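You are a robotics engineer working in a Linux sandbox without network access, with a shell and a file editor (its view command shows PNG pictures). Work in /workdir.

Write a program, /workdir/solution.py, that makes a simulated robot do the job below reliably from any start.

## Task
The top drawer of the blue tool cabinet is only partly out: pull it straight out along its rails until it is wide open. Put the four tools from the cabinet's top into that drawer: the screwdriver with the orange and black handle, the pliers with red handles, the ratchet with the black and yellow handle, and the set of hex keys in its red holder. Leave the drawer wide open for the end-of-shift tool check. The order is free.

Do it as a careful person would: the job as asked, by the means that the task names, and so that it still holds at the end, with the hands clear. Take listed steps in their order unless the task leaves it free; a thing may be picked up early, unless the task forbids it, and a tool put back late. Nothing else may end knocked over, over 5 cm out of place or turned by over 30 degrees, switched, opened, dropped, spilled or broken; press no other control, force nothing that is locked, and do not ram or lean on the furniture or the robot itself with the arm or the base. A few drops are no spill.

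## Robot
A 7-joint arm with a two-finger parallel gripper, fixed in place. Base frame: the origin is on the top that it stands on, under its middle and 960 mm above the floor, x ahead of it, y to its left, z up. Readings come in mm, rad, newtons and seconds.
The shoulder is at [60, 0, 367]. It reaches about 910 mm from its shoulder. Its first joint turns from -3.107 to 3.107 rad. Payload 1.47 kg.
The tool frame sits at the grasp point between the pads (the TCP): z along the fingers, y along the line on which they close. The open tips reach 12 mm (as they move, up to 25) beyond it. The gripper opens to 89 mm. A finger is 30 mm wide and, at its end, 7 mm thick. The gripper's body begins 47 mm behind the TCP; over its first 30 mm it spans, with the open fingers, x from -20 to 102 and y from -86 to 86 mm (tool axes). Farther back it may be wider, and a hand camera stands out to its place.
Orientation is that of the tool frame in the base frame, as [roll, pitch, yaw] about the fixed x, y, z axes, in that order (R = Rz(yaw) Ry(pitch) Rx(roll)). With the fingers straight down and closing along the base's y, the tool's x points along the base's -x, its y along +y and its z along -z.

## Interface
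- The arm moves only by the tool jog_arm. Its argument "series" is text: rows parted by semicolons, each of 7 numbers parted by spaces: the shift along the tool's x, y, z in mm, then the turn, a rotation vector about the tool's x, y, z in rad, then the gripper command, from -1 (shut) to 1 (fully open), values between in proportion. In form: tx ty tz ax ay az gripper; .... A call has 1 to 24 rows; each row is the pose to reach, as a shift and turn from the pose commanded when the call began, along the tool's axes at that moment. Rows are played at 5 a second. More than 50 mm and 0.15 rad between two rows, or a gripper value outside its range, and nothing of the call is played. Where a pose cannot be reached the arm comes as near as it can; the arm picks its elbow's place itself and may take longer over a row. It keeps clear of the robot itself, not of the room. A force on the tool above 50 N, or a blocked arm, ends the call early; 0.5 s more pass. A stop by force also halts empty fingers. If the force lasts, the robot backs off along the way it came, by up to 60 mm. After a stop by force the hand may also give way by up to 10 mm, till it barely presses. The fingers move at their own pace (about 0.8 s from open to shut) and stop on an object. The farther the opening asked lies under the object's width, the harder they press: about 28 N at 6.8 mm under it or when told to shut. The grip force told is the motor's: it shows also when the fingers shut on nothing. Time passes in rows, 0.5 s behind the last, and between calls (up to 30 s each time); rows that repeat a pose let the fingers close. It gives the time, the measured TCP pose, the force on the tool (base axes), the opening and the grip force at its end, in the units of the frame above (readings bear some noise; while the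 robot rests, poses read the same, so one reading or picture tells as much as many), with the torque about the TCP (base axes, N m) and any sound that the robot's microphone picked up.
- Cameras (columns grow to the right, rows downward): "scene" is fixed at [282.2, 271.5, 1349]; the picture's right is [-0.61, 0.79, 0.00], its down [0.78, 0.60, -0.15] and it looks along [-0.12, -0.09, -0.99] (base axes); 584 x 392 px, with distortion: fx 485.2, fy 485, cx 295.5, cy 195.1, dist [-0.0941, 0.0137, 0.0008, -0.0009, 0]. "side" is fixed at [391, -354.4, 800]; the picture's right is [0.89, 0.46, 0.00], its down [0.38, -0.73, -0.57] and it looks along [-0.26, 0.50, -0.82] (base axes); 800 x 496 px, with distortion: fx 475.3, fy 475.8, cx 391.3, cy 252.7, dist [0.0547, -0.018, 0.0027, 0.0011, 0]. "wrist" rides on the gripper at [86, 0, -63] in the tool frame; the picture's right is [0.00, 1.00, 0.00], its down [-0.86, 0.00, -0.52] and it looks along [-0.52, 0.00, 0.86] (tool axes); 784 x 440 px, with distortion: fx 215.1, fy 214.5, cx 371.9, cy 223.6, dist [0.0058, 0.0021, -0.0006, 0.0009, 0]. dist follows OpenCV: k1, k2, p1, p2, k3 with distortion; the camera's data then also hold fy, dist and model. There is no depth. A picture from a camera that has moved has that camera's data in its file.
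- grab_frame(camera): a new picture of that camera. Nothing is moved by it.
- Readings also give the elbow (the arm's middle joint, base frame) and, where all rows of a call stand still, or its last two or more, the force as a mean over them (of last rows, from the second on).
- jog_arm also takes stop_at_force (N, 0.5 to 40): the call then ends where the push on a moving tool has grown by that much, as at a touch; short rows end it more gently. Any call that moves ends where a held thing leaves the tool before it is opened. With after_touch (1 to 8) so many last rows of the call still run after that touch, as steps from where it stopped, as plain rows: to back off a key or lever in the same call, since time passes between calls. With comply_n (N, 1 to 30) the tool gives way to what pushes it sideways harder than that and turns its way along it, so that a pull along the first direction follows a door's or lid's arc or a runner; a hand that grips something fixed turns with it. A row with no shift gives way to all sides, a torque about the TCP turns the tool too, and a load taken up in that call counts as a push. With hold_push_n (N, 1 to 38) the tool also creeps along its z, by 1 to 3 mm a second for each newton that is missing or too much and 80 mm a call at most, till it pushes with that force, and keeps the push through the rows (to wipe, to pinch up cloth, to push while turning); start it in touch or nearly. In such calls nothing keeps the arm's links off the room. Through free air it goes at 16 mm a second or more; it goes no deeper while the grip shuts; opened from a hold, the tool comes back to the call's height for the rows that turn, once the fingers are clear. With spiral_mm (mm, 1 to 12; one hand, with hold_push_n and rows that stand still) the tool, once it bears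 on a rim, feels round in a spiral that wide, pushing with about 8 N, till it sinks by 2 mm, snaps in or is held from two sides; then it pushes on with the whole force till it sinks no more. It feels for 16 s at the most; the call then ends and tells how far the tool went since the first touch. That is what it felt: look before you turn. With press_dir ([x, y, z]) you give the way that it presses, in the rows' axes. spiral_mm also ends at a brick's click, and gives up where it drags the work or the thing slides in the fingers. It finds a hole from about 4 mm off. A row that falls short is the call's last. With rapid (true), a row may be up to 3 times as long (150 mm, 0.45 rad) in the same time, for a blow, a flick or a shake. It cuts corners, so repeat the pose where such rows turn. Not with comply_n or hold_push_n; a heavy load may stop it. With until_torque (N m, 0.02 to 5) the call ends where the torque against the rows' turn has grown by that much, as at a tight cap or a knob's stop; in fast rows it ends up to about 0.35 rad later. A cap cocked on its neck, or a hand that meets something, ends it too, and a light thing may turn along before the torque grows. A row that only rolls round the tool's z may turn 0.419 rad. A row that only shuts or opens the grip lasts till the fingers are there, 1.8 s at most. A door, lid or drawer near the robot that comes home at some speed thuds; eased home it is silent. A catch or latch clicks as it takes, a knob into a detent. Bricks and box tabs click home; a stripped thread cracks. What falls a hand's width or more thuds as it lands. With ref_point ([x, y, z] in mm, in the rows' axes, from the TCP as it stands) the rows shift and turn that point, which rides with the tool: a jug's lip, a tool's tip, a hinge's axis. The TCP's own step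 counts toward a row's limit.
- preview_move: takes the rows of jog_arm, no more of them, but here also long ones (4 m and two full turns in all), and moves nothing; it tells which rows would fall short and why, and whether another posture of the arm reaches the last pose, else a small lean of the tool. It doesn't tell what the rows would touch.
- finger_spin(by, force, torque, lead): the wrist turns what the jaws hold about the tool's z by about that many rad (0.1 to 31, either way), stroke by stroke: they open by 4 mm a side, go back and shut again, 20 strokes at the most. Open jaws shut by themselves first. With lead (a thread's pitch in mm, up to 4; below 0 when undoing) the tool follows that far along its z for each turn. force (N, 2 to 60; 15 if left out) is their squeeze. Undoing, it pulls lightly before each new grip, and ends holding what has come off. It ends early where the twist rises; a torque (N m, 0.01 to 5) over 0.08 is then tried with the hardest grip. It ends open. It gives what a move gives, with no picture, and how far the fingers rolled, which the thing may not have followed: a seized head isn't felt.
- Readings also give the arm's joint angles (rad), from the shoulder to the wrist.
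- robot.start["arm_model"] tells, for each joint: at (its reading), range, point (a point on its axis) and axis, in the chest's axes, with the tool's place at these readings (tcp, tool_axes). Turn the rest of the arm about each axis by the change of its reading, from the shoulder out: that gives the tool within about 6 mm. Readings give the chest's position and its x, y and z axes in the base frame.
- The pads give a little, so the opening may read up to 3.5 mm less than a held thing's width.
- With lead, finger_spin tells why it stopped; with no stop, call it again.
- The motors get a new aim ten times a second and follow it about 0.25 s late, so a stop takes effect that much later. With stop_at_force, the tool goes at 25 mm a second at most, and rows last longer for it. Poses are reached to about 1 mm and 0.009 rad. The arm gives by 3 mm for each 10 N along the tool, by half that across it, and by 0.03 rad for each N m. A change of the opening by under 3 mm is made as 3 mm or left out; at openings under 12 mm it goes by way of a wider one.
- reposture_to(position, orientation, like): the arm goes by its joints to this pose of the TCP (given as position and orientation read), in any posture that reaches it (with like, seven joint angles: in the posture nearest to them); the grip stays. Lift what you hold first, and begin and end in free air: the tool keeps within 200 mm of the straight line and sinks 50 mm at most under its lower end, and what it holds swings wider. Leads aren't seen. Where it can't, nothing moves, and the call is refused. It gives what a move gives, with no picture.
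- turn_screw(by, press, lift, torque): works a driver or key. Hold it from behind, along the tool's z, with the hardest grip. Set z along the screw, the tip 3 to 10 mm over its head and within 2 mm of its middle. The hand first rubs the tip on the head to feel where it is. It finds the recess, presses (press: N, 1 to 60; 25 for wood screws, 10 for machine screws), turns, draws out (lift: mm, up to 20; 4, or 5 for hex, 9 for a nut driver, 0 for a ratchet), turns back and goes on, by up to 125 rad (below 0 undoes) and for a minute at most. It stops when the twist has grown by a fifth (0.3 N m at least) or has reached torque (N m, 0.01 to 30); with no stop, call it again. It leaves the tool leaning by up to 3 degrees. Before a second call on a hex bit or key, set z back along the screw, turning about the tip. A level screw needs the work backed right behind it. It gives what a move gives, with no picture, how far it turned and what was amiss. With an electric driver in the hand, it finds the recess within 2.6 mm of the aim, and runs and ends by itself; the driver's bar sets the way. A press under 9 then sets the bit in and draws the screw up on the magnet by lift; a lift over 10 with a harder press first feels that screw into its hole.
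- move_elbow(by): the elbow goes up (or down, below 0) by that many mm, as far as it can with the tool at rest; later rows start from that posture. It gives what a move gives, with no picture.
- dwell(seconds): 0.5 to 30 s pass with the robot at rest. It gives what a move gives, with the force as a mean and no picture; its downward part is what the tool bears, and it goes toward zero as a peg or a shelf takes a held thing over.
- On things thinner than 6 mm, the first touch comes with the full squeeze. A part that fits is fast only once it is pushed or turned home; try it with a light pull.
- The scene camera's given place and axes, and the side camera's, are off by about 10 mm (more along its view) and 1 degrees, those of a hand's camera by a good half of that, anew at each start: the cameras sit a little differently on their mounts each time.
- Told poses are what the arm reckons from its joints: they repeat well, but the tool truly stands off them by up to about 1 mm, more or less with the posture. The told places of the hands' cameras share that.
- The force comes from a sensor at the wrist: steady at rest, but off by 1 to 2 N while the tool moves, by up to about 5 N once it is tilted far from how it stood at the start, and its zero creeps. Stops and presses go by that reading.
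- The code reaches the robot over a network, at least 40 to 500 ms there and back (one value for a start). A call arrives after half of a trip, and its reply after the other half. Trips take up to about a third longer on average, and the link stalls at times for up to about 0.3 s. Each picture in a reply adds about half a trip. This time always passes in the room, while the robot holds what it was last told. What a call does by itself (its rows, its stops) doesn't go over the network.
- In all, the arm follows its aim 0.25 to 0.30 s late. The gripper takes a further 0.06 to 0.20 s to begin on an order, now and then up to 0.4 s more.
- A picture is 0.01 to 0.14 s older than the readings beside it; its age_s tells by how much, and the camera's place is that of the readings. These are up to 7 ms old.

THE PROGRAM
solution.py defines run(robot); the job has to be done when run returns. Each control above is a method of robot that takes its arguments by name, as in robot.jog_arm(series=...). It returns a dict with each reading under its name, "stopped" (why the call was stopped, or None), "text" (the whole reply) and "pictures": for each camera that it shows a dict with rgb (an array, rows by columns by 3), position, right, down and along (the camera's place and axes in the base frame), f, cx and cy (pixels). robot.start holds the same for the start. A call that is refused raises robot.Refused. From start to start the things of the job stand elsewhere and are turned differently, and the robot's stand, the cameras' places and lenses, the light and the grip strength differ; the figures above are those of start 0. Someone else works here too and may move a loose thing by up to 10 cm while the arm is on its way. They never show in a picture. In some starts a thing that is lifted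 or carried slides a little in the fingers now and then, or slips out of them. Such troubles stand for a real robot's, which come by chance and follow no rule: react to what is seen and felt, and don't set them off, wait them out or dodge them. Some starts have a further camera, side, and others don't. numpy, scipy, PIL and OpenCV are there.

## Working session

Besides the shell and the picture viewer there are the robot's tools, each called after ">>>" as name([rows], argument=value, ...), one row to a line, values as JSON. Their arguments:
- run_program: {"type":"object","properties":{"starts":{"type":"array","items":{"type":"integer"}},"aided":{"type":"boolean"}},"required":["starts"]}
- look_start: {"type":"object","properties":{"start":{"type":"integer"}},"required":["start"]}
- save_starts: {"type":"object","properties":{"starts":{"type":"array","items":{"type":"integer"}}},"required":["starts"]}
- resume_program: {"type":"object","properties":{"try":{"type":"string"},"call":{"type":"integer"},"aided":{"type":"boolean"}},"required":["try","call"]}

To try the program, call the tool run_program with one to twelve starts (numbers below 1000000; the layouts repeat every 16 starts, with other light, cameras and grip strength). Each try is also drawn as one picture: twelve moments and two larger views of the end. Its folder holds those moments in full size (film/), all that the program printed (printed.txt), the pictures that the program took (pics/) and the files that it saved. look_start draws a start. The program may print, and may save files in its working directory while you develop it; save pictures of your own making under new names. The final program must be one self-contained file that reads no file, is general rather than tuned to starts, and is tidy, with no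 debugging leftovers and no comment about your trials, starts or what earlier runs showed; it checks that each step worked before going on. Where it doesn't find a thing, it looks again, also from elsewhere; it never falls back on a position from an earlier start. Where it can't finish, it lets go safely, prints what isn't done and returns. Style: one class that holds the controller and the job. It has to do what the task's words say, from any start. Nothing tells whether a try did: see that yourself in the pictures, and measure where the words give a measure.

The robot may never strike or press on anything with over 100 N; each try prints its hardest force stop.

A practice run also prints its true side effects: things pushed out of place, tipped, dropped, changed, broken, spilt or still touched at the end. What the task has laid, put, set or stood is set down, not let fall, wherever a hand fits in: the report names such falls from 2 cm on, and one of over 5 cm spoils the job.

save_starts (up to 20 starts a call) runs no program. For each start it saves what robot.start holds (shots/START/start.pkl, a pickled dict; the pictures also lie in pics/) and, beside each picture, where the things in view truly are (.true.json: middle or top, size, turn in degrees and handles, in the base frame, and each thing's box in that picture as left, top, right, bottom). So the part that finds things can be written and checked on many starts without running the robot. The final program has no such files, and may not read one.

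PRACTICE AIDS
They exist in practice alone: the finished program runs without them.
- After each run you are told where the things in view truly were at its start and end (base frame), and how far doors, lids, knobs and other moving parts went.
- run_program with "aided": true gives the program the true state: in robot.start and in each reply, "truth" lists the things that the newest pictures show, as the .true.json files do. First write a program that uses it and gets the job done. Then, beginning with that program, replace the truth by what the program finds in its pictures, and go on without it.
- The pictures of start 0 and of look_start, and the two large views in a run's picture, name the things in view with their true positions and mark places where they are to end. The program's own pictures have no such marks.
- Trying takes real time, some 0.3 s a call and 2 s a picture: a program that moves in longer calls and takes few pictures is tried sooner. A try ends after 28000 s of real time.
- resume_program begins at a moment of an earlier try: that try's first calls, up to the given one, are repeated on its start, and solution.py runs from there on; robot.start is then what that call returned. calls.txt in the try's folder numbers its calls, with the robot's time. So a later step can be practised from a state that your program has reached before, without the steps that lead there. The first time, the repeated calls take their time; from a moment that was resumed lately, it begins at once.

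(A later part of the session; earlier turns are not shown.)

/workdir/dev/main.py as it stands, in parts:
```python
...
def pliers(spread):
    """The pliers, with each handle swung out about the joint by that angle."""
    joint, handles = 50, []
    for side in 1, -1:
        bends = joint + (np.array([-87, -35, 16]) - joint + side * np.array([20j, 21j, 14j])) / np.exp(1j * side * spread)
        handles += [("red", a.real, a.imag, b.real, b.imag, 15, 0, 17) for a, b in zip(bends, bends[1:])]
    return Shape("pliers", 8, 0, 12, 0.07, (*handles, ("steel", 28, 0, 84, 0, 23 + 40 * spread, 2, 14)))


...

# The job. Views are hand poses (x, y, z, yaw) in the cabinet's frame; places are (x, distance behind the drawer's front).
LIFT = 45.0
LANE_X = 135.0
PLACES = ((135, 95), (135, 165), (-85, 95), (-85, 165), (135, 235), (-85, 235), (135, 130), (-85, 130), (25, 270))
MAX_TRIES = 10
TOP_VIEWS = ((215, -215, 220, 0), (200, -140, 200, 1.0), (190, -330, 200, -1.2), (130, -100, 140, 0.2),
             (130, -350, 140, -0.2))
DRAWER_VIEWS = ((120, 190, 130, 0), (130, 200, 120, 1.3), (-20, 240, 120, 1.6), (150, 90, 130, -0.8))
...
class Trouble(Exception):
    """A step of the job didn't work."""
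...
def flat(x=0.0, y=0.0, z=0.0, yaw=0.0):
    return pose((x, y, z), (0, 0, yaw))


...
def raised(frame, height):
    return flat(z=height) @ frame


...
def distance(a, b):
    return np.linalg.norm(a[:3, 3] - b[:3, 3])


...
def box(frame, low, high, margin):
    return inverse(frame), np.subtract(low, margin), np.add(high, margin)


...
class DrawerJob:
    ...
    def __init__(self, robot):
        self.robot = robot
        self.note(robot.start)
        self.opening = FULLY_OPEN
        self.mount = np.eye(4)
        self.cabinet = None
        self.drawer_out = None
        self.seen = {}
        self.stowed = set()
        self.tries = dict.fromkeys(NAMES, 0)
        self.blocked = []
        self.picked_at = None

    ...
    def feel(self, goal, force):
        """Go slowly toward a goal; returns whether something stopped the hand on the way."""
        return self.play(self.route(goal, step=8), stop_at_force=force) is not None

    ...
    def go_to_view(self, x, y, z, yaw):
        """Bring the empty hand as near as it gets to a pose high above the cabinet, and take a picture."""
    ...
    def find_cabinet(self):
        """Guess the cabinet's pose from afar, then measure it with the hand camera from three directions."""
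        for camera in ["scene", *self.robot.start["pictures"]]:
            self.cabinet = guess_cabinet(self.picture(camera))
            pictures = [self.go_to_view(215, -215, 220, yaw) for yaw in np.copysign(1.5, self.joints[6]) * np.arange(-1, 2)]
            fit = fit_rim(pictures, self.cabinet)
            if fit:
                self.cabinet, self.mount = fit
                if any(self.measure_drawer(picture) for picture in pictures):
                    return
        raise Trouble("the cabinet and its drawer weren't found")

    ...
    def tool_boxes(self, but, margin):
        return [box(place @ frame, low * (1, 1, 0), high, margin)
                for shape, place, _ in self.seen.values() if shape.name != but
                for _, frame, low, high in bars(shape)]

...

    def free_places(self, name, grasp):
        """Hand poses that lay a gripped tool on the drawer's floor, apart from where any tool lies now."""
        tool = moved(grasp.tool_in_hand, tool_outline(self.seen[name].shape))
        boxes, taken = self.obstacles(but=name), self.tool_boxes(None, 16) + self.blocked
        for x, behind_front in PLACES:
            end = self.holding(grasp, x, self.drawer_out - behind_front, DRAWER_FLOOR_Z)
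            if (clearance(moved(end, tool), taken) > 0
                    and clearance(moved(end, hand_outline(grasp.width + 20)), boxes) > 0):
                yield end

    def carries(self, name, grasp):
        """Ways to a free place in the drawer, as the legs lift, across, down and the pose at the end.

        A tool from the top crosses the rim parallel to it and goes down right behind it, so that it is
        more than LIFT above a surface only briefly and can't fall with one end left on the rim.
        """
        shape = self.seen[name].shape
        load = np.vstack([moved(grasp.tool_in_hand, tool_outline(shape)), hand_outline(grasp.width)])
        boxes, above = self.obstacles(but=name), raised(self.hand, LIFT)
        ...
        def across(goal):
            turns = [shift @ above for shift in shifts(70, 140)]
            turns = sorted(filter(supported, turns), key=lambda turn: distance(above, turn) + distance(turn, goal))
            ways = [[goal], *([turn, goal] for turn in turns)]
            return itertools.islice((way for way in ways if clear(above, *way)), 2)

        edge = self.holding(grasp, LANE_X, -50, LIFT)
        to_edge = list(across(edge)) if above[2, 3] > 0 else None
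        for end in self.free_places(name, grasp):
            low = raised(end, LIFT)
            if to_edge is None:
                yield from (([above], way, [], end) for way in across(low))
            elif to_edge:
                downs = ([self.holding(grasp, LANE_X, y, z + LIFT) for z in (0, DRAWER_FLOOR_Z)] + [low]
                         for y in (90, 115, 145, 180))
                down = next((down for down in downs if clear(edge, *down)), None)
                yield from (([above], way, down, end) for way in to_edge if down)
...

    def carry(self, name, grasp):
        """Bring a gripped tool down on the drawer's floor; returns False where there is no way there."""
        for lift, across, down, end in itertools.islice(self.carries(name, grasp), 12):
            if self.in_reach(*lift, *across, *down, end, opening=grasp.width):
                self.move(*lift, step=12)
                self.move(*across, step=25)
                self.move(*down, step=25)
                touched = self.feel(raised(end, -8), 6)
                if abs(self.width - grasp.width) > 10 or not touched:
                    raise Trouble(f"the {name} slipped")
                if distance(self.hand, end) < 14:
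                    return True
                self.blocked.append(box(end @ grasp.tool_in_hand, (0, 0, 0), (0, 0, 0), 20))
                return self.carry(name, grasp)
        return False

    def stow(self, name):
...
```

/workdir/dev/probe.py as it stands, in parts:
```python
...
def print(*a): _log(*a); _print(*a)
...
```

```bash
cd /workdir; cp dev/main.py dev/main_v4.py; python3 - <<'EOF'
p='/workdir/dev/main.py'
s=open(p).read()
def rep(a,b):
    global s
    assert s.count(a)==1,(s.count(a),a)
    s=s.replace(a,b)
rep('''PLACES = ((135, 95), (135, 165), (-85, 95), (-85, 165), (135, 235), (-85, 235), (135, 130), (-85, 130), (25, 270))
''','''PLACES = ((135, 95), (135, 165), (-85, 95), (-85, 165), (135, 235), (-85, 235), (135, 130), (-85, 130),
          *itertools.product((170, 25, -150), range(95, 271, 35)))
MOST_SAG = 21.0
''')
rep('''        self.blocked = []
''','')
rep('''    def free_places(self, name, grasp):''','''    def free_places(self, name, grasp, blocked):''')
rep('''self.tool_boxes(None, 16) + self.blocked''','''[*self.tool_boxes(None, 16), *blocked]''')
rep('''    def carries(self, name, grasp):''','''    def carries(self, name, grasp, blocked):''')
rep('''        for end in self.free_places(name, grasp):''','''        for end in self.free_places(name, grasp, blocked):''')
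rep('''    def carry(self, name, grasp):
        """Bring a gripped tool down on the drawer's floor; returns False where there is no way there."""
        for lift, across, down, end in itertools.islice(self.carries(name, grasp), 12):
''','''    def lower(self, name, grasp, end):
        """Lower a gripped tool until it rests on something; returns whether that is the drawer's floor.

        A tool that has sagged or tilted in the fingers touches early, and a firmer press lays it flat.
        """
        touched = self.feel(raised(end, -8), 6)
        if touched and distance(self.hand, end) > 7:
            self.feel(raised(end, -8), 10)
        if not touched or abs(self.width - grasp.width) > 10:
            raise Trouble(f"the {name} slipped")
        return distance(self.hand, end) < MOST_SAG

    def carry(self, name, grasp, blocked=()):
        """Bring a gripped tool down on the drawer's floor; returns False where there is no way there."""
        for lift, across, down, end in itertools.islice(self.carries(name, grasp, blocked), 12):
''')
rep('''                touched = self.feel(raised(end, -8), 6)
                if abs(self.width - grasp.width) > 10 or not touched:
                    raise Trouble(f"the {name} slipped")
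                if distance(self.hand, end) < 14:
                    return True
                self.blocked.append(box(end @ grasp.tool_in_hand, (0, 0, 0), (0, 0, 0), 20))
                return self.carry(name, grasp)
        return False
''','''                taken = box(end @ grasp.tool_in_hand, (0, 0, 0), (0, 0, 0), 20)
                return self.lower(name, grasp, end) or self.carry(name, grasp, (*blocked, taken))
        if blocked:
            raise Trouble(f"there was no free place for the {name}")
        return False
''')
rep('''# The job. Views are hand poses (x, y, z, yaw) in the cabinet's frame; places are (x, distance behind the drawer's front).
''','''# The job. In the cabinet's frame, views are hand poses (x, y, z, yaw) and places are (x, depth behind the front).
''')
rep('''        bends = joint + (np.array([-87, -35, 16]) - joint + side * np.array([20j, 21j, 14j])) / np.exp(1j * side * spread)
''','''        closed = np.array([-87, -35, 16]) + side * np.array([20j, 21j, 14j])
        bends = joint + (closed - joint) / np.exp(1j * side * spread)
''')
rep('''            pictures = [self.go_to_view(215, -215, 220, yaw) for yaw in np.copysign(1.5, self.joints[6]) * np.arange(-1, 2)]
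''','''            yaws = np.copysign(1.5, self.joints[6]) * np.arange(-1, 2)
            pictures = [self.go_to_view(215, -215, 220, yaw) for yaw in yaws]
''')
open(p,'w').write(s)
EOF
awk 'length>120{print FILENAME": "FNR": "length}' dev/main.py; python3 -m pyflakes dev/main.py 2>&1 | head; python3 -c "import ast;ast.parse(open('/workdir/dev/main.py').read())"; cat dev/main.py dev/probe.py > solution.py
```

```text
python3.13: No module named pyflakes
```

>>> run_program(starts=[15,3,20,21], aided=true)

```text
start 15: the program ran to its end; ended at 487 s after 250 calls; force stops 0; side effects: none; picture: runs/035_start15/film.png
truly, at the start (base frame, mm): top tool cabinet drawer middle [309.0, -200.0, -88.0], slid to 130.0 (shut 0.0, open 375.0); cross screwdriver middle [213.0, -327.0, 15.0], turned 141.0 degrees; pliers middle [196.0, -119.0, 8.0], turned 31.0 degrees; ratchet middle [4.0, -291.0, 16.0], turned -75.0 degrees; hex key set middle [-7.0, -453.0, 14.0], turned 26.0 degrees
truly, at the end (base frame, mm): top tool cabinet drawer middle [554.0, -200.0, -88.0], slid to 375.0 (shut 0.0, open 375.0); cross screwdriver middle [587.0, -112.0, -93.0], turned 91.0 degrees; top tool cabinet drawer inside top [464.0, -200.0, -108.0], turned 90.0 degrees; pliers middle [442.0, -368.0, -100.0], turned -90.0 degrees; ratchet middle [519.0, -330.0, -92.0], turned -90.0 degrees; hex key set middle [590.0, -337.0, -94.0], turned 90.0 degrees
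truly, parts that move: top tool cabinet drawer slides from 0 (shut) to 375 (open) mm: 130 at the start, 130 to 375 on the way, 375 at the end
CAB [ 310.9 -199.5] -89.91 mount [-4.7  2.3 -5.6] [0.65 0.26 0.22]
Looking again: the screwdriver slipped.
slide pliers True
Looking again: a move ended early (stopped in row 1: the held thing left the tool; the commanded pose is now the measured one).
Looking again: a move ended early (stopped in row 4: the held thing left the tool; the commanded pose is now the measured one).
Looking again: a move ended early (stopped in row 19: the held thing left the tool; the commanded pose is now the measured one).
slide pliers True
All four tools lie in the wide open drawer.
cpu 122.6

start 3: the program ran to its end; ended at 496 s after 214 calls; force stops 0; side effects: none; picture: runs/035_start3/film.png
truly, at the start (base frame, mm): top tool cabinet drawer middle [200.0, 209.0, -88.0], slid to 130.0 (shut 0.0, open 375.0); cross screwdriver middle [484.0, 53.0, 15.0], turned -97.0 degrees; pliers middle [382.0, 106.0, 8.0], turned -96.0 degrees; ratchet middle [282.0, 33.0, 16.0], turned -90.0 degrees; hex key set middle [448.0, -94.0, 14.0], turned 10.0 degrees
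truly, at the end (base frame, mm): top tool cabinet drawer middle [200.0, 454.0, -88.0], slid to 375.0 (shut 0.0, open 375.0); cross screwdriver middle [337.0, 489.0, -93.0], turned 180.0 degrees; top tool cabinet drawer inside top [200.0, 364.0, -108.0], turned -180.0 degrees; pliers middle [48.0, 306.0, -100.0], turned 0.0 degrees; ratchet middle [335.0, 419.0, -92.0], turned 0.0 degrees; hex key set middle [115.0, 489.0, -94.0], turned 0.0 degrees
truly, parts that move: top tool cabinet drawer slides from 0 (shut) to 375 (open) mm: 130 at the start, 130 to 375 on the way, 375 at the end; second tool cabinet drawer slides from 0 (shut) to 375 (open) mm: 0 at the start, 0 to 0 on the way, 0 at the end
CAB [200.8 210.7] -0.02 mount [ 0.6  4.  -8.5] [-0.55  0.16  0.06]
Looking again: a move ended early (stopped in row 9: the held thing left the tool; the commanded pose is now the measured one).
Looking again: the ratchet slipped.
Looking again: a move ended early (stopped in row 9: the held thing left the tool; the commanded pose is now the measured one).
slide ratchet True
All four tools lie in the wide open drawer.
cpu 148.6

start 20: the program ran to its end; ended at 238 s after 111 calls; force stops 0; side effects: none; picture: runs/035_start20/film.png
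truly, at the start (base frame, mm): top tool cabinet drawer middle [360.0, 77.0, -88.0], slid to 130.0 (shut 0.0, open 375.0); cross screwdriver middle [447.0, -202.0, 15.0], turned -136.0 degrees; pliers middle [268.0, 27.0, 8.0], turned -148.0 degrees; ratchet middle [356.0, -122.0, 16.0], turned -176.0 degrees; hex key set middle [150.0, -235.0, 14.0], turned 60.0 degrees
truly, at the end (base frame, mm): top tool cabinet drawer middle [533.0, 250.0, -88.0], slid to 375.0 (shut 0.0, open 375.0); cross screwdriver middle [604.0, 131.0, -93.0], turned 136.0 degrees; top tool cabinet drawer inside top [469.0, 187.0, -108.0], turned 135.0 degrees; pliers middle [663.0, 183.0, -100.0], turned 134.0 degrees; ratchet middle [500.0, 337.0, -92.0], turned 135.0 degrees; hex key set middle [452.0, 283.0, -94.0], turned 135.0 degrees
truly, parts that move: top tool cabinet drawer slides from 0 (shut) to 375 (open) mm: 130 at the start, 130 to 375 on the way, 375 at the end
CAB [362.1  78.6] -45.29 mount [  4.3   2.4 -18.6] [-0.19  0.3   0.04]
All four tools lie in the wide open drawer.
cpu 61.0

start 21: the program ran to its end; ended at 228 s after 126 calls; force stops 0; side effects: none; picture: runs/035_start21/film.png
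truly, at the start (base frame, mm): top tool cabinet drawer middle [200.0, 209.0, -88.0], slid to 130.0 (shut 0.0, open 375.0); cross screwdriver middle [453.0, 54.0, 15.0], turned -127.0 degrees; pliers middle [261.0, 80.0, 8.0], turned 40.0 degrees; ratchet middle [400.0, -70.0, 16.0], turned 0.0 degrees; hex key set middle [331.0, -144.0, 14.0], turned 170.0 degrees
truly, at the end (base frame, mm): top tool cabinet drawer middle [200.0, 454.0, -88.0], slid to 375.0 (shut 0.0, open 375.0); cross screwdriver middle [334.0, 419.0, -93.0], turned -179.0 degrees; top tool cabinet drawer inside top [200.0, 364.0, -108.0], turned 180.0 degrees; pliers middle [335.0, 482.0, -100.0], turned -1.0 degrees; ratchet middle [113.0, 490.0, -92.0], turned 0.0 degrees; hex key set middle [117.0, 420.0, -94.0], turned 180.0 degrees
truly, parts that move: top tool cabinet drawer slides from 0 (shut) to 375 (open) mm: 130 at the start, 130 to 375 on the way, 375 at the end
CAB [200.1 211.9] -0.19 mount [ 0.  -3.9  5.6] [0.14 0.05 0.02]
Looking again: the hex keys no longer lay where last seen.
All four tools lie in the wide open drawer.
cpu 57.9
```

```bash
cd /workdir; grep -v " see .*/[567] \| preview" runs/035_start15/log.txt | cut -c1-190 | sed -n '/STOW pliers/,$p' | awk 'NR>60' | head -150
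```

```text
  106 jog_ t211 [  -6 -452   70] q [-1.4  0.5 -0.3  2.3  0.3  0.4  0.7] F [0.1 0.2 0.3] w 62.8 
  107 jog_ t213 [  -6 -452   26] q [-1.5  0.6 -0.2  2.2  0.4  0.3  0.7] F [ 0.  -0.1 -0.1] w 62.8 
  108 see hex keys/0 0.83 [  -5. -451.    0.] 26 err 2.9 0.7 0.1 truez 14.0 tilt 0
  109 jog_ t216 [  -6 -451   26] q [-1.5  0.6 -0.2  2.2  0.4  0.3  0.7] F [0.1 0.3 0.3] w 35.9 mean force: [-0.13, 0.01, 0.11]
  111 jog_ t218 [  -6 -451   72] q [-1.4  0.5 -0.3  2.3  0.3  0.4  0.7] F [-0.2  0.   0. ] w 35.9 
  112 jog_ t218 [   0 -449   71] q [-1.4  0.5 -0.3  2.3  0.3  0.4  0.7] F [0.  0.3 0.1] w 0.0 stopped in row 1: the held thing left the tool; the commanded pose is now the measured one
Looking again: a move ended early (stopped in row 1: the held thing left the tool; the commanded pose is now the measured one).
  113 dwel t220 [   0 -449   71] q [-1.4  0.5 -0.3  2.3  0.3  0.4  0.7] F [-0.4  0.   0. ] w 0.0 mean force: [-0.29, 0.05, 0.01]
  114 jog_ t221 [   0 -449   71] q [-1.4  0.5 -0.3  2.3  0.3  0.4  0.7] F [-0.5  0.   0.2] w 18.1 mean force: [-0.27, 0.03, 0.02]
  115 jog_ t223 [   0 -448  116] q [-1.3  0.4 -0.3  2.3  0.2  0.5  0.8] F [-0.2  0.   0.1] w 18.1 
  116 jog_ t225 [  96 -415  220] q [-1.2 -0.  -0.2  2.4 -0.   0.8  0.1] F [-0.1  0.2 -0.2] w 88.8 
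  117 see hex keys/0 0.85 [  -2. -462.    0.] 27 err 0.4 1.8 0.1 truez 14.0 tilt 0
  117 see pliers/4 0.82 [ 191. -213.    0.] 32 err -0.5 0.6 1.1 truez 8.0 tilt 1
  118 jog_ t235 [ 171 -400  200] q [-1.1  0.  -0.2  2.4  0.   0.7 -0.7] F [-0.3 -0.1  0.1] w 88.8 
  120 jog_ t238 [ 501 -318  129] q [-0.6  0.5 -0.   1.9  0.   0.7  0.9] F [-0.3  0.  -0.3] w 88.8 
  121 see screwdriver/2 0.79 [ 584. -335. -108.] 92 err -2.1 1.2 2.1 truez -93.0 tilt 0
  121 see ratchet/3 0.78 [ 519. -332. -108.] -90 err 2.2 -0.2 0.1 truez -92.0 tilt 0
STOW screwdriver
  grasp screwdriver [-42.  -0.  26.] [0.   0.   3.14] open 59 twist -0.91 
  123 jog_ t242 [ 585 -379   61] q [-0.6  1.  -0.   1.4  0.   0.8  0.9] F [0.  0.2 0. ] w 88.8 
  124 see screwdriver/2 0.69 [ 585. -335. -108.] 89 err -2.0 0.2 -0.9 truez -93.0 tilt 0
  grasp screwdriver [-42.   0.  26.] [0.   0.   3.14] open 59 twist -0.96 
  126 jog_ t245 [ 584 -378   61] q [-0.6  1.  -0.   1.4  0.   0.8  0.9] F [0.1 0.3 0. ] w 58.8 mean force: [0.0, 0.23, -0.19]
  127 jog_ t246 [ 585 -377  -38] q [-0.6  1.2 -0.   1.3 -0.   0.7  1. ] F [-0.2  0.2 -0.1] w 58.8 
  128 jog_ t249 [ 585 -377  -81] q [-0.6  1.3 -0.   1.1  0.   0.7  1. ] F [-0.1  0.3 -0.3] w 58.8 
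  129 see screwdriver/2 0.58 [ 585. -342. -108.] 89 err -9.0 0.3 -0.9 truez -93.0 tilt 0
  130 jog_ t251 [ 584 -377  -81] q [-0.6  1.3 -0.   1.1  0.   0.7  1. ] F [-0.1  0.1 -0.1] w 33.2 mean force: [-0.09, 0.16, -0.01]
  132 jog_ t252 [ 584 -376  -37] q [-0.6  1.2 -0.   1.3  0.   0.7  1. ] F [ 0.   0.2 -1.1] w 33.2 
  133 jog_ t255 [ 588 -157  -36] q [-0.3  1.  -0.   1.8  0.   0.4  1.3] F [-0.1  0.4 -0.9] w 33.2 
  134 jog_ t258 [ 588 -157  -82] q [-0.3  1.1 -0.   1.7  0.   0.3  1.3] F [0.  0.3 0.1] w 33.2 stopped in row 7: TOUCH
  135 jog_ t259 [ 588 -157  -82] q [-0.3  1.1 -0.   1.7  0.   0.3  1.3] F [-0.1  0.2  0. ] w 51.2 mean force: [0.02, 0.33, 0.12]
  136 jog_ t261 [ 588 -156  -37] q [-0.3  0.9 -0.   1.8  0.   0.4  1.3] F [ 0.   0.3 -0.1] w 51.2 
  137 jog_ t262 [ 588 -156   48] q [-0.3  0.7 -0.   1.9  0.   0.5  1.2] F [ 0.   0.  -0.1] w 88.8 
  138 see screwdriver/2 0.75 [ 588. -114. -108.] 91 err -2.1 -1.4 0.1 truez -93.0 tilt 0
  139 jog_ t265 [ 589 -156  121] q [-0.3  0.6 -0.   1.9  0.   0.7  1.3] F [-0.2  0.  -0.2] w 88.8 
  140 jog_ t269 [  96 -414  221] q [-0.9 -0.  -0.6  2.4 -0.   0.8  0.1] F [-0.2  0.  -0.3] w 88.8 
  141 repo t270 [  96 -415  221] q [-0.9 -0.  -0.6  2.4 -0.   0.8  0.1] F [ 0.   0.1 -0.3] w 88.8 
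  142 see hex keys/0 0.85 [  -1. -463.    0.] 27 err 1.4 0.8 0.1 truez 14.0 tilt 0
  142 see hex keys/1 0.40 [ 147. -216.    0.] 30 err 245.0 153.2 3.1 truez 14.0 tilt 0
  142 see pliers/4 0.83 [ 192. -212.    0.] 33 err 0.3 0.8 2.1 truez 8.0 tilt 1
STOW pliers
  grasp pliers [ 0.   0.  23.9] [0.   0.   3.14] open 66 twist -1.55 
  144 jog_ t278 [ 203 -229  124] q [-0.8 -0.2 -0.2  3.  -0.1  0.4  1.6] F [-0.1  0.3  0. ] w 88.8 
  145 see pliers/4 0.88 [ 193. -213.    0.] 31 err 1.4 -0.2 0.1 truez 8.0 tilt 1
  grasp pliers [ 0.   0.  23.9] [0.   0.   3.14] open 66 twist -1.59 
  147 jog_ t281 [ 203 -229  124] q [-0.8 -0.2 -0.2  3.  -0.1  0.4  1.6] F [-0.2  0.2  0.1] w 66.8 mean force: [-0.08, 0.17, 0.03]
  148 jog_ t282 [ 193 -213   69] q [-0.8  0.1 -0.1  3.   0.3  0.1  1.4] F [ 0.1  0.2 -0.2] w 66.8 
  149 jog_ t285 [ 193 -212   24] q [-1.1  0.4  0.1  2.9  0.3 -0.2  1.3] F [0.  0.2 0. ] w 66.8 
  150 see pliers/4 0.85 [ 193. -213.    0.] 31 err 1.4 -0.2 0.1 truez 8.0 tilt 1
  151 jog_ t287 [ 193 -212   24] q [-1.1  0.4  0.1  2.9  0.3 -0.2  1.3] F [-0.2 -0.2 -0.1] w 50.8 mean force: [0.04, 0.15, 0.37]
  153 jog_ t289 [ 193 -212   69] q [-0.7  0.1 -0.2  3.   0.3  0.1  1.4] F [ 0.   0.3 -0.1] w 22.5 stopped in row 4: the held thing left the tool; the commanded pose is now the measured one
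Looking again: a move ended early (stopped in row 4: the held thing left the tool; the commanded pose is now the measured one).
  154 dwel t290 [ 193 -212   69] q [-0.7  0.1 -0.2  3.   0.3  0.1  1.4] F [ 0.1  0.3 -0.1] w 0.0 mean force: [-0.01, 0.25, -0.07]
  155 jog_ t292 [ 193 -212   69] q [-0.7  0.1 -0.2  3.   0.3  0.1  1.4] F [-0.1  0.1 -0.1] w 18.1 mean force: [-0.01, 0.25, -0.08]
  156 jog_ t293 [ 193 -212  114] q [-0.7 -0.2 -0.4  3.  -0.3  0.3  1.8] F [0.  0.  0.1] w 18.1 
  157 jog_ t297 [ 171 -399  200] q [-0.5  0.  -0.8  2.4  0.   0.7 -0.8] F [0.  0.2 0.2] w 88.8 
  158 repo t299 [ 171 -399  199] q [-1.   0.  -0.3  2.4  0.   0.7 -0.7] F [0.1 0.  0. ] w 88.8 
  159 see hex keys/0 0.72 [  -3. -464.    0.] 26 err -0.4 0.6 -0.9 truez 14.0 tilt 0
  159 see pliers/4 0.90 [ 189. -213.    0.] 32 err 0.3 -0.2 1.1 truez 8.0 tilt 1
STOW hex keys
  grasp hex keys [ 0.   0.  25.6] [-0.    0.    3.14] open 63 twist -0.98 
  161 jog_ t309 [  -2 -464  126] q [-1.1  0.4 -0.6  2.2  0.4  0.6  0.7] F [ 0.  -0.2 -0.1] w 88.8 
  162 see hex keys/0 0.85 [  -1. -463.    0.] 27 err 1.6 0.6 0.1 truez 14.0 tilt 0
  grasp hex keys [-0.   0.  25.6] [-0.    0.    3.14] open 63 twist -0.97 
  164 jog_ t311 [  -2 -464  125] q [-1.1  0.4 -0.6  2.2  0.4  0.6  0.7] F [ 0.   0.2 -0.3] w 62.8 mean force: [0.23, 0.15, -0.25]
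  165 jog_ t313 [  -1 -462   71] q [-1.2  0.6 -0.5  2.2  0.6  0.5  0.6] F [-0.4 -0.1  0.5] w 62.8 
  166 jog_ t315 [   0 -462   25] q [-1.3  0.7 -0.4  2.2  0.6  0.4  0.5] F [-0.1  0.4 -0.3] w 62.8 
  167 see hex keys/0 0.83 [   0. -462.    0.] 27 err 2.6 0.6 0.1 truez 14.0 tilt 0
  168 jog_ t317 [   0 -463   26] q [-1.3  0.7 -0.4  2.2  0.6  0.4  0.5] F [ 1.2 -0.3  2.3] w 35.9 mean force: [0.55, -0.21, 1.06]
  170 jog_ t319 [   0 -462   70] q [-1.2  0.6 -0.5  2.2  0.5  0.5  0.6] F [ 0.2  0.  -1.7] w 35.9 
  171 jog_ t322 [ 261 -336   71] q [-0.7  0.4 -0.2  2.5  0.3  0.3  0.3] F [-0.4  0.3 -1.9] w 35.9 
  172 jog_ t327 [ 588 -334  -37] q [-0.4  1.1 -0.2  1.4  0.3  0.6  0.9] F [ 0.3 -0.3 -2. ] w 35.9 
  173 jog_ t330 [ 590 -334  -82] q [-0.4  1.3 -0.2  1.3  0.3  0.6  0.9] F [-0.3  0.2 -2. ] w 35.9 stopped in row 7: TOUCH
  174 jog_ t331 [ 589 -334  -82] q [-0.4  1.3 -0.2  1.3  0.3  0.6  0.9] F [-0.1 -0.1 -0.1] w 54.4 mean force: [-0.05, -0.01, -0.56]
  175 jog_ t332 [ 589 -334  -37] q [-0.4  1.1 -0.2  1.4  0.3  0.6  0.9] F [ 0.   0.1 -0.3] w 54.4 
  176 jog_ t334 [ 590 -334   48] q [-0.4  0.9 -0.2  1.5  0.3  0.7  0.9] F [-0.2  0.1  0.1] w 88.8 
  177 see hex keys/0 0.84 [ 591. -336. -108.] 90 err 0.9 -0.8 0.1 truez -94.0 tilt 0
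  177 see screwdriver/2 0.66 [ 587. -123. -108.] 91 err -11.1 -0.3 0.1 truez -93.0 tilt 0
  177 see ratchet/3 0.77 [ 519. -333. -108.] -91 err 3.2 -0.2 -0.9 truez -92.0 tilt 0
  178 jog_ t337 [ 589 -335  120] q [-0.4  0.8 -0.2  1.5  0.2  0.8  0.9] F [0.  0.2 0.2] w 88.8 
  179 jog_ t340 [ 171 -399  201] q [-0.9  0.  -0.4  2.4  0.   0.7 -0.7] F [-0.1  0.1 -0.2] w 88.8 
  180 repo t341 [ 171 -399  201] q [-0.9  0.  -0.4  2.4  0.   0.7 -0.7] F [-0.1  0.3 -0.1] w 88.8 
  181 see pliers/4 0.90 [ 189. -213.    0.] 32 err 0.3 -0.2 1.1 truez 8.0 tilt 1
STOW pliers
  grasp pliers [-0.   0.  23.9] [-0.  0.  0.] open 66 twist 1.59 
  183 jog_ t347 [ 200 -230  124] q [-0.7 -0.2 -0.4  3.  -0.2  0.4 -1.5] F [-0.4  0.2 -0.2] w 88.8 
  184 repo t348 [ 200 -230  124] q [-0.6 -0.2 -0.4  3.  -0.2  0.4 -1.4] F [-0.1 -0.1 -0.2] w 88.8 
  185 see pliers/4 0.80 [ 191. -212.    0.] 31 err 2.3 -0.2 0.1 truez 8.0 tilt 1
  grasp pliers [ 0.   0.  23.9] [-0.  0.  0.] open 66 twist 1.56 
  187 jog_ t350 [ 200 -230  124] q [-0.6 -0.2 -0.4  3.  -0.2  0.4 -1.4] F [-0.1  0.  -0.1] w 66.8 mean force: [-0.14, 0.05, -0.14]
  188 jog_ t352 [ 191 -212   69] q [-0.6  0.1 -0.3  3.   0.4  0.1 -1.8] F [0.  0.  0.2] w 66.8 
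  189 jog_ t354 [ 191 -212   24] q [-1.1  0.4  0.2  2.9  0.6 -0.2 -2. ] F [-0.2  0.2 -0.1] w 66.8 
  190 see pliers/4 0.63 [ 190. -213.    0.] 31 err 1.3 -0.2 0.1 truez 8.0 tilt 1
  191 jog_ t357 [ 191 -212   24] q [-1.1  0.4  0.3  2.9  0.6 -0.2 -2. ] F [-0.3  0.   0. ] w 50.4 mean force: [-0.04, 0.01, 0.28]
  193 jog_ t358 [ 191 -212   70] q [-0.7  0.1 -0.2  3.   0.4  0.1 -1.9] F [ 0.1 -0.1 -2.1] w 50.4 
  194 jog_ t363 [ 260 -335   68] q [-0.2  0.5 -0.7  2.5  0.8  0.4 -0.1] F [-0.4 -0.1 -1.8] w 50.0 
  195 jog_ t367 [ 490 -168  -40] q [ 0.1  0.9 -0.4  2.1  1.   0.4  0.5] F [-0.4 -0.4  0.1] w 0.0 stopped in row 19: the held thing left the tool; the commanded pose is now the measured one
Looking again: a move ended early (stopped in row 19: the held thing left the tool; the commanded pose is now the measured one).
  196 dwel t369 [ 491 -168  -40] q [ 0.1  0.9 -0.4  2.1  1.   0.4  0.5] F [-0.3 -0.3 -0.1] w 0.0 mean force: [-0.26, -0.09, -0.17]
  197 jog_ t370 [ 491 -168  -40] q [ 0.1  0.9 -0.4  2.1  1.   0.4  0.5] F [-0.3  0.  -0.1] w 18.1 mean force: [-0.27, -0.1, -0.18]
  198 jog_ t371 [ 490 -167    5] q [ 0.2  0.8 -0.5  2.1  0.9  0.4  0.6] F [-0.2  0.  -0.5] w 18.1 
  199 jog_ t373 [ 490 -167  120] q [ 0.4  0.5 -0.8  2.2  0.6  0.6  0.8] F [ 0.2 -0.2  0.3] w 18.1 
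  200 jog_ t376 [ 172 -400  201] q [ 0.   0.1 -1.3  2.4  0.1  0.7 -0.8] F [-0.2  0.  -0.2] w 88.8 
  201 repo t378 [ 172 -400  201] q [-0.8  0.  -0.5  2.4  0.   0.7 -0.7] F [0.  0.  0.1] w 88.8 
  203 jog_ t386 [ -20 -390  200] q [-1.1 -0.  -0.7  2.5 -0.   0.7  1. ] F [-0.1 -0.1 -0.1] w 88.8 
  204 repo t388 [ -20 -390  200] q [-1.4 -0.  -0.3  2.5 -0.   0.7  1. ] F [-0.2 -0.2  0. ] w 88.8 
  206 jog_ t396 [ 502 -320  130] q [-0.8  0.5  0.2  1.9 -0.1  0.7  1. ] F [ 0.  -0.4 -0.2] w 88.8 
  207 see hex keys/0 0.83 [ 592. -336. -108.] 90 err 0.9 -1.8 0.1 truez -94.0 tilt 0
  207 see hex keys/1 0.40 [ 483. -173. -108.] -90 err 163.8 107.4 -179.9 truez -94.0 tilt 0
  207 see screwdriver/2 0.68 [ 586. -117. -108.] 92 err -5.1 0.6 1.1 truez -93.0 tilt 0
  207 see ratchet/3 0.77 [ 519. -332. -108.] -90 err 2.2 -0.2 0.1 truez -92.0 tilt 0
  207 see pliers/4 0.83 [ 461. -205. -108.] -92 err 1.0 -0.3 0.1 truez -100.0 tilt 1
STOW pliers
  grasp pliers [ 0.   0.  23.9] [-0.  0.  0.] open 76 twist -1.13 
  209 jog_ t405 [ 460 -205   60] q [-0.6  0.5  0.1  2.3 -0.2  0.4  1.3] F [ 0.1  0.  -0.3] w 88.8 
  210 see pliers/4 0.84 [ 461. -206. -108.] -92 err 2.0 -0.3 0.1 truez -100.0 tilt 1
  grasp pliers [-0.   0.  23.9] [-0.  0.  0.] open 76 twist -1.13 
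  212 jog_ t407 [ 460 -205   60] q [-0.6  0.5  0.1  2.3 -0.2  0.4  1.3] F [-0.1 -0.1 -0.1] w 76.9 mean force: [-0.09, -0.22, -0.08]
  213 jog_ t409 [ 462 -206  -39] q [-0.6  0.8  0.1  2.2 -0.2  0.2  1.3] F [-0.1 -0.3  0.2] w 76.9 
  214 jog_ t411 [ 460 -206  -84] q [-0.6  0.9  0.   2.1 -0.3  0.1  1.3] F [ 0.1 -0.1  0.1] w 76.9 
  215 jog_ t413 [ 460 -206  -84] q [-0.5  0.9  0.   2.1 -0.3  0.1  1.3] F [-0.1  0.3  0. ] w 50.8 mean force: [-0.17, 0.2, 0.14]
slide pliers True
  217 jog_ t415 [ 460 -207  -82] q [-0.5  0.9  0.   2.1 -0.3  0.1  1.3] F [ 0.  -0.1 -2.3] w 50.8 
  218 jog_ t417 [ 460 -166  -80] q [-0.4  0.9  0.   2.2 -0.2  0.1  1.4] F [-0.3 -0.1 -2.2] w 50.8 
  219 jog_ t418 [ 460 -166  -84] q [-0.4  0.9  0.   2.2 -0.2  0.1  1.4] F [ 0.1  0.1 -2.3] w 50.8 
  220 jog_ t420 [ 460 -166  -84] q [-0.4  0.9  0.   2.2 -0.2  0.1  1.4] F [ 0.1  0.  -0.2] w 68.5 mean force: [0.05, 0.08, -0.71]
  221 jog_ t421 [ 460 -166  -38] q [-0.5  0.8  0.   2.3 -0.2  0.1  1.4] F [-0.1 -0.3  0. ] w 68.5 
  222 jog_ t422 [ 460 -166  120] q [-0.6  0.3  0.2  2.4 -0.1  0.5  1.3] F [-0.1  0.   0. ] w 68.5 
  223 jog_ t426 [ -19 -391  200] q [-1.3 -0.  -0.5  2.5 -0.   0.7  1. ] F [-0.1 -0.2 -0.1] w 88.4 
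  224 repo t428 [ -18 -391  200] q [-1.2 -0.  -0.5  2.5 -0.   0.7  1. ] F [-0.2 -0.1 -0.1] w 88.4 
  226 jog_ t434 [ 210 -330  140] q [-0.9  0.  -0.2  2.6  0.   0.5  0.2] F [-0.2 -0.3 -0.3] w 88.4 
  228 jog_ t441 [ 502 -320  131] q [-0.6  0.5 -0.1  1.9  0.1  0.7  0.9] F [-0.2 -0.3  0. ] w 88.4 
  229 see hex keys/0 0.83 [ 593. -336. -108.] 90 err 0.9 -2.8 0.1 truez -94.0 tilt 0
  229 see hex keys/1 0.41 [ 484. -134. -108.] -90 err 202.8 106.5 -179.9 truez -94.0 tilt 0
  229 see screwdriver/2 0.66 [ 586. -117. -108.] 92 err -5.1 0.6 1.1 truez -93.0 tilt 0
  229 see ratchet/3 0.77 [ 520. -332. -108.] -91 err 2.2 0.8 -0.9 truez -92.0 tilt 0
  229 see pliers/4 0.83 [ 462. -162. -108.] -92 err -1.0 0.5 0.1 truez -100.0 tilt 1
STOW pliers
  grasp pliers [ 0.   0.  23.9] [-0.  0.  0.] open 76 twist -1.22 
  231 jog_ t450 [ 462 -163   60] q [-0.3  0.5 -0.1  2.4  0.1  0.3  1.2] F [-0.1 -0.1  0.1] w 88.4 
  232 see pliers/4 0.86 [ 461. -165. -108.] -92 err 2.0 0.5 0.1 truez -100.0 tilt 1
  grasp pliers [ 0.   0.  23.9] [-0.  0.  0.] open 76 twist -1.21 
  234 jog_ t453 [ 462 -162   60] q [-0.3  0.5 -0.   2.4  0.1  0.3  1.2] F [ 0.1 -0.1 -0.2] w 76.4 mean force: [0.01, -0.07, -0.3]
  235 jog_ t454 [ 462 -166  -40] q [-0.4  0.8 -0.   2.3  0.1  0.1  1.1] F [-0.1 -0.3  0.2] w 76.4 
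  236 jog_ t456 [ 461 -165  -84] q [-0.4  0.9 -0.   2.2  0.1  0.   1.1] F [ 0.  -0.3  0. ] w 76.4 
  237 jog_ t459 [ 461 -165  -84] q [-0.4  0.9 -0.   2.2  0.1  0.   1.1] F [-0.5  0.1 -0.1] w 50.8 mean force: [-0.78, 0.23, 0.34]
  239 jog_ t460 [ 460 -165  -39] q [-0.4  0.8 -0.   2.3  0.1  0.1  1.2] F [-0.5  0.1 -2.2] w 50.8 
  240 jog_ t463 [ 450 -370  -40] q [-0.8  0.9  0.   1.8  0.   0.4  0.8] F [-0.1  0.1 -2.2] w 50.8 
  241 jog_ t466 [ 449 -369  -83] q [-0.8  1.1 -0.   1.8  0.   0.3  0.8] F [-0.2  0.1 -2.3] w 50.8 stopped in row 7: TOUCH
  242 jog_ t467 [ 449 -369  -83] q [-0.8  1.1 -0.   1.8  0.   0.3  0.8] F [-0.3 -0.1 -0.3] w 68.9 mean force: [-0.33, 0.04, -0.78]
```

View /workdir/runs/035_start15/film.png

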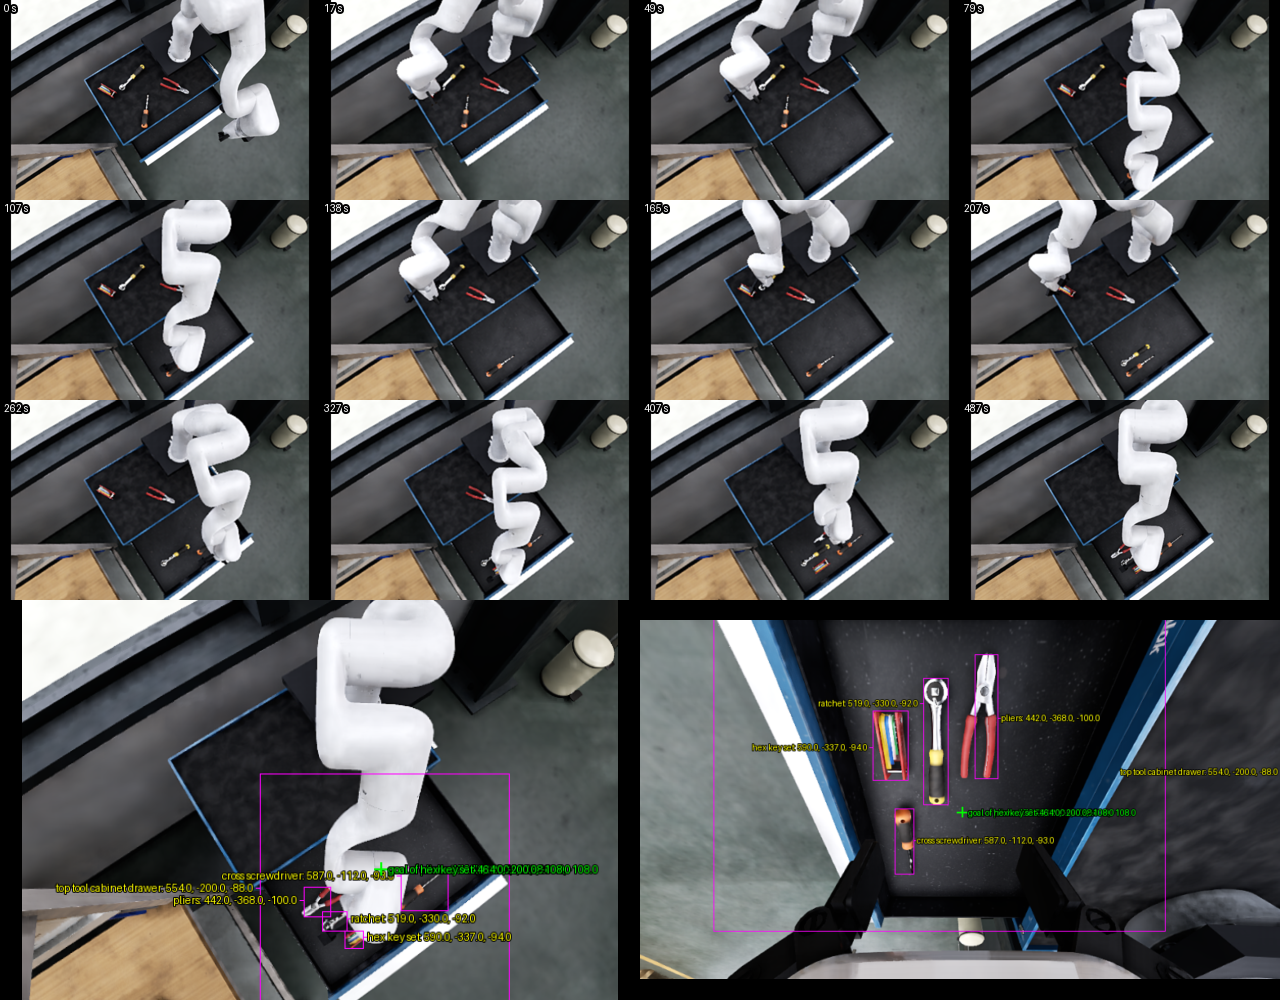

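```bash
cd /workdir; python3 - <<'EOF'
import ast,re,collections
src=open('dev/main.py').read()
tree=ast.parse(src)
words=collections.Counter(re.findall(r'[A-Za-z_][A-Za-z_0-9]*',src))
defs=[n.name for n in ast.walk(tree) if isinstance(n,(ast.FunctionDef,ast.ClassDef))]
for n in tree.body:
    if isinstance(n,ast.Assign):
        for t in n.targets:
            defs+= [x.id for x in ast.walk(t) if isinstance(x,ast.Name)]
    if isinstance(n,(ast.Import,ast.ImportFrom)): defs+=[a.asname or a.name for a in n.names]
print("unused:",[d for d in defs if words[d]<2])
for f in ast.walk(tree):
    if isinstance(f,ast.FunctionDef):
        st={x.id for x in ast.walk(f) if isinstance(x,ast.Name) and isinstance(x.ctx,ast.Store)}|{a.arg for a in f.args.args}
        ld={x.id for x in ast.walk(f) if isinstance(x,ast.Name) and isinstance(x.ctx,ast.Load)}
        if st-ld-{'_','self'}: print(f.name, st-ld)
EOF
grep -n "truth\|open(\|pickle\|imwrite" dev/main.py; cp dev/main.py solution.py
```

```text
unused: ['__init__']
581:    def drawer_is_wide_open(self):
806:            if self.drawer_is_wide_open():
960:            if not self.drawer_is_wide_open():
```

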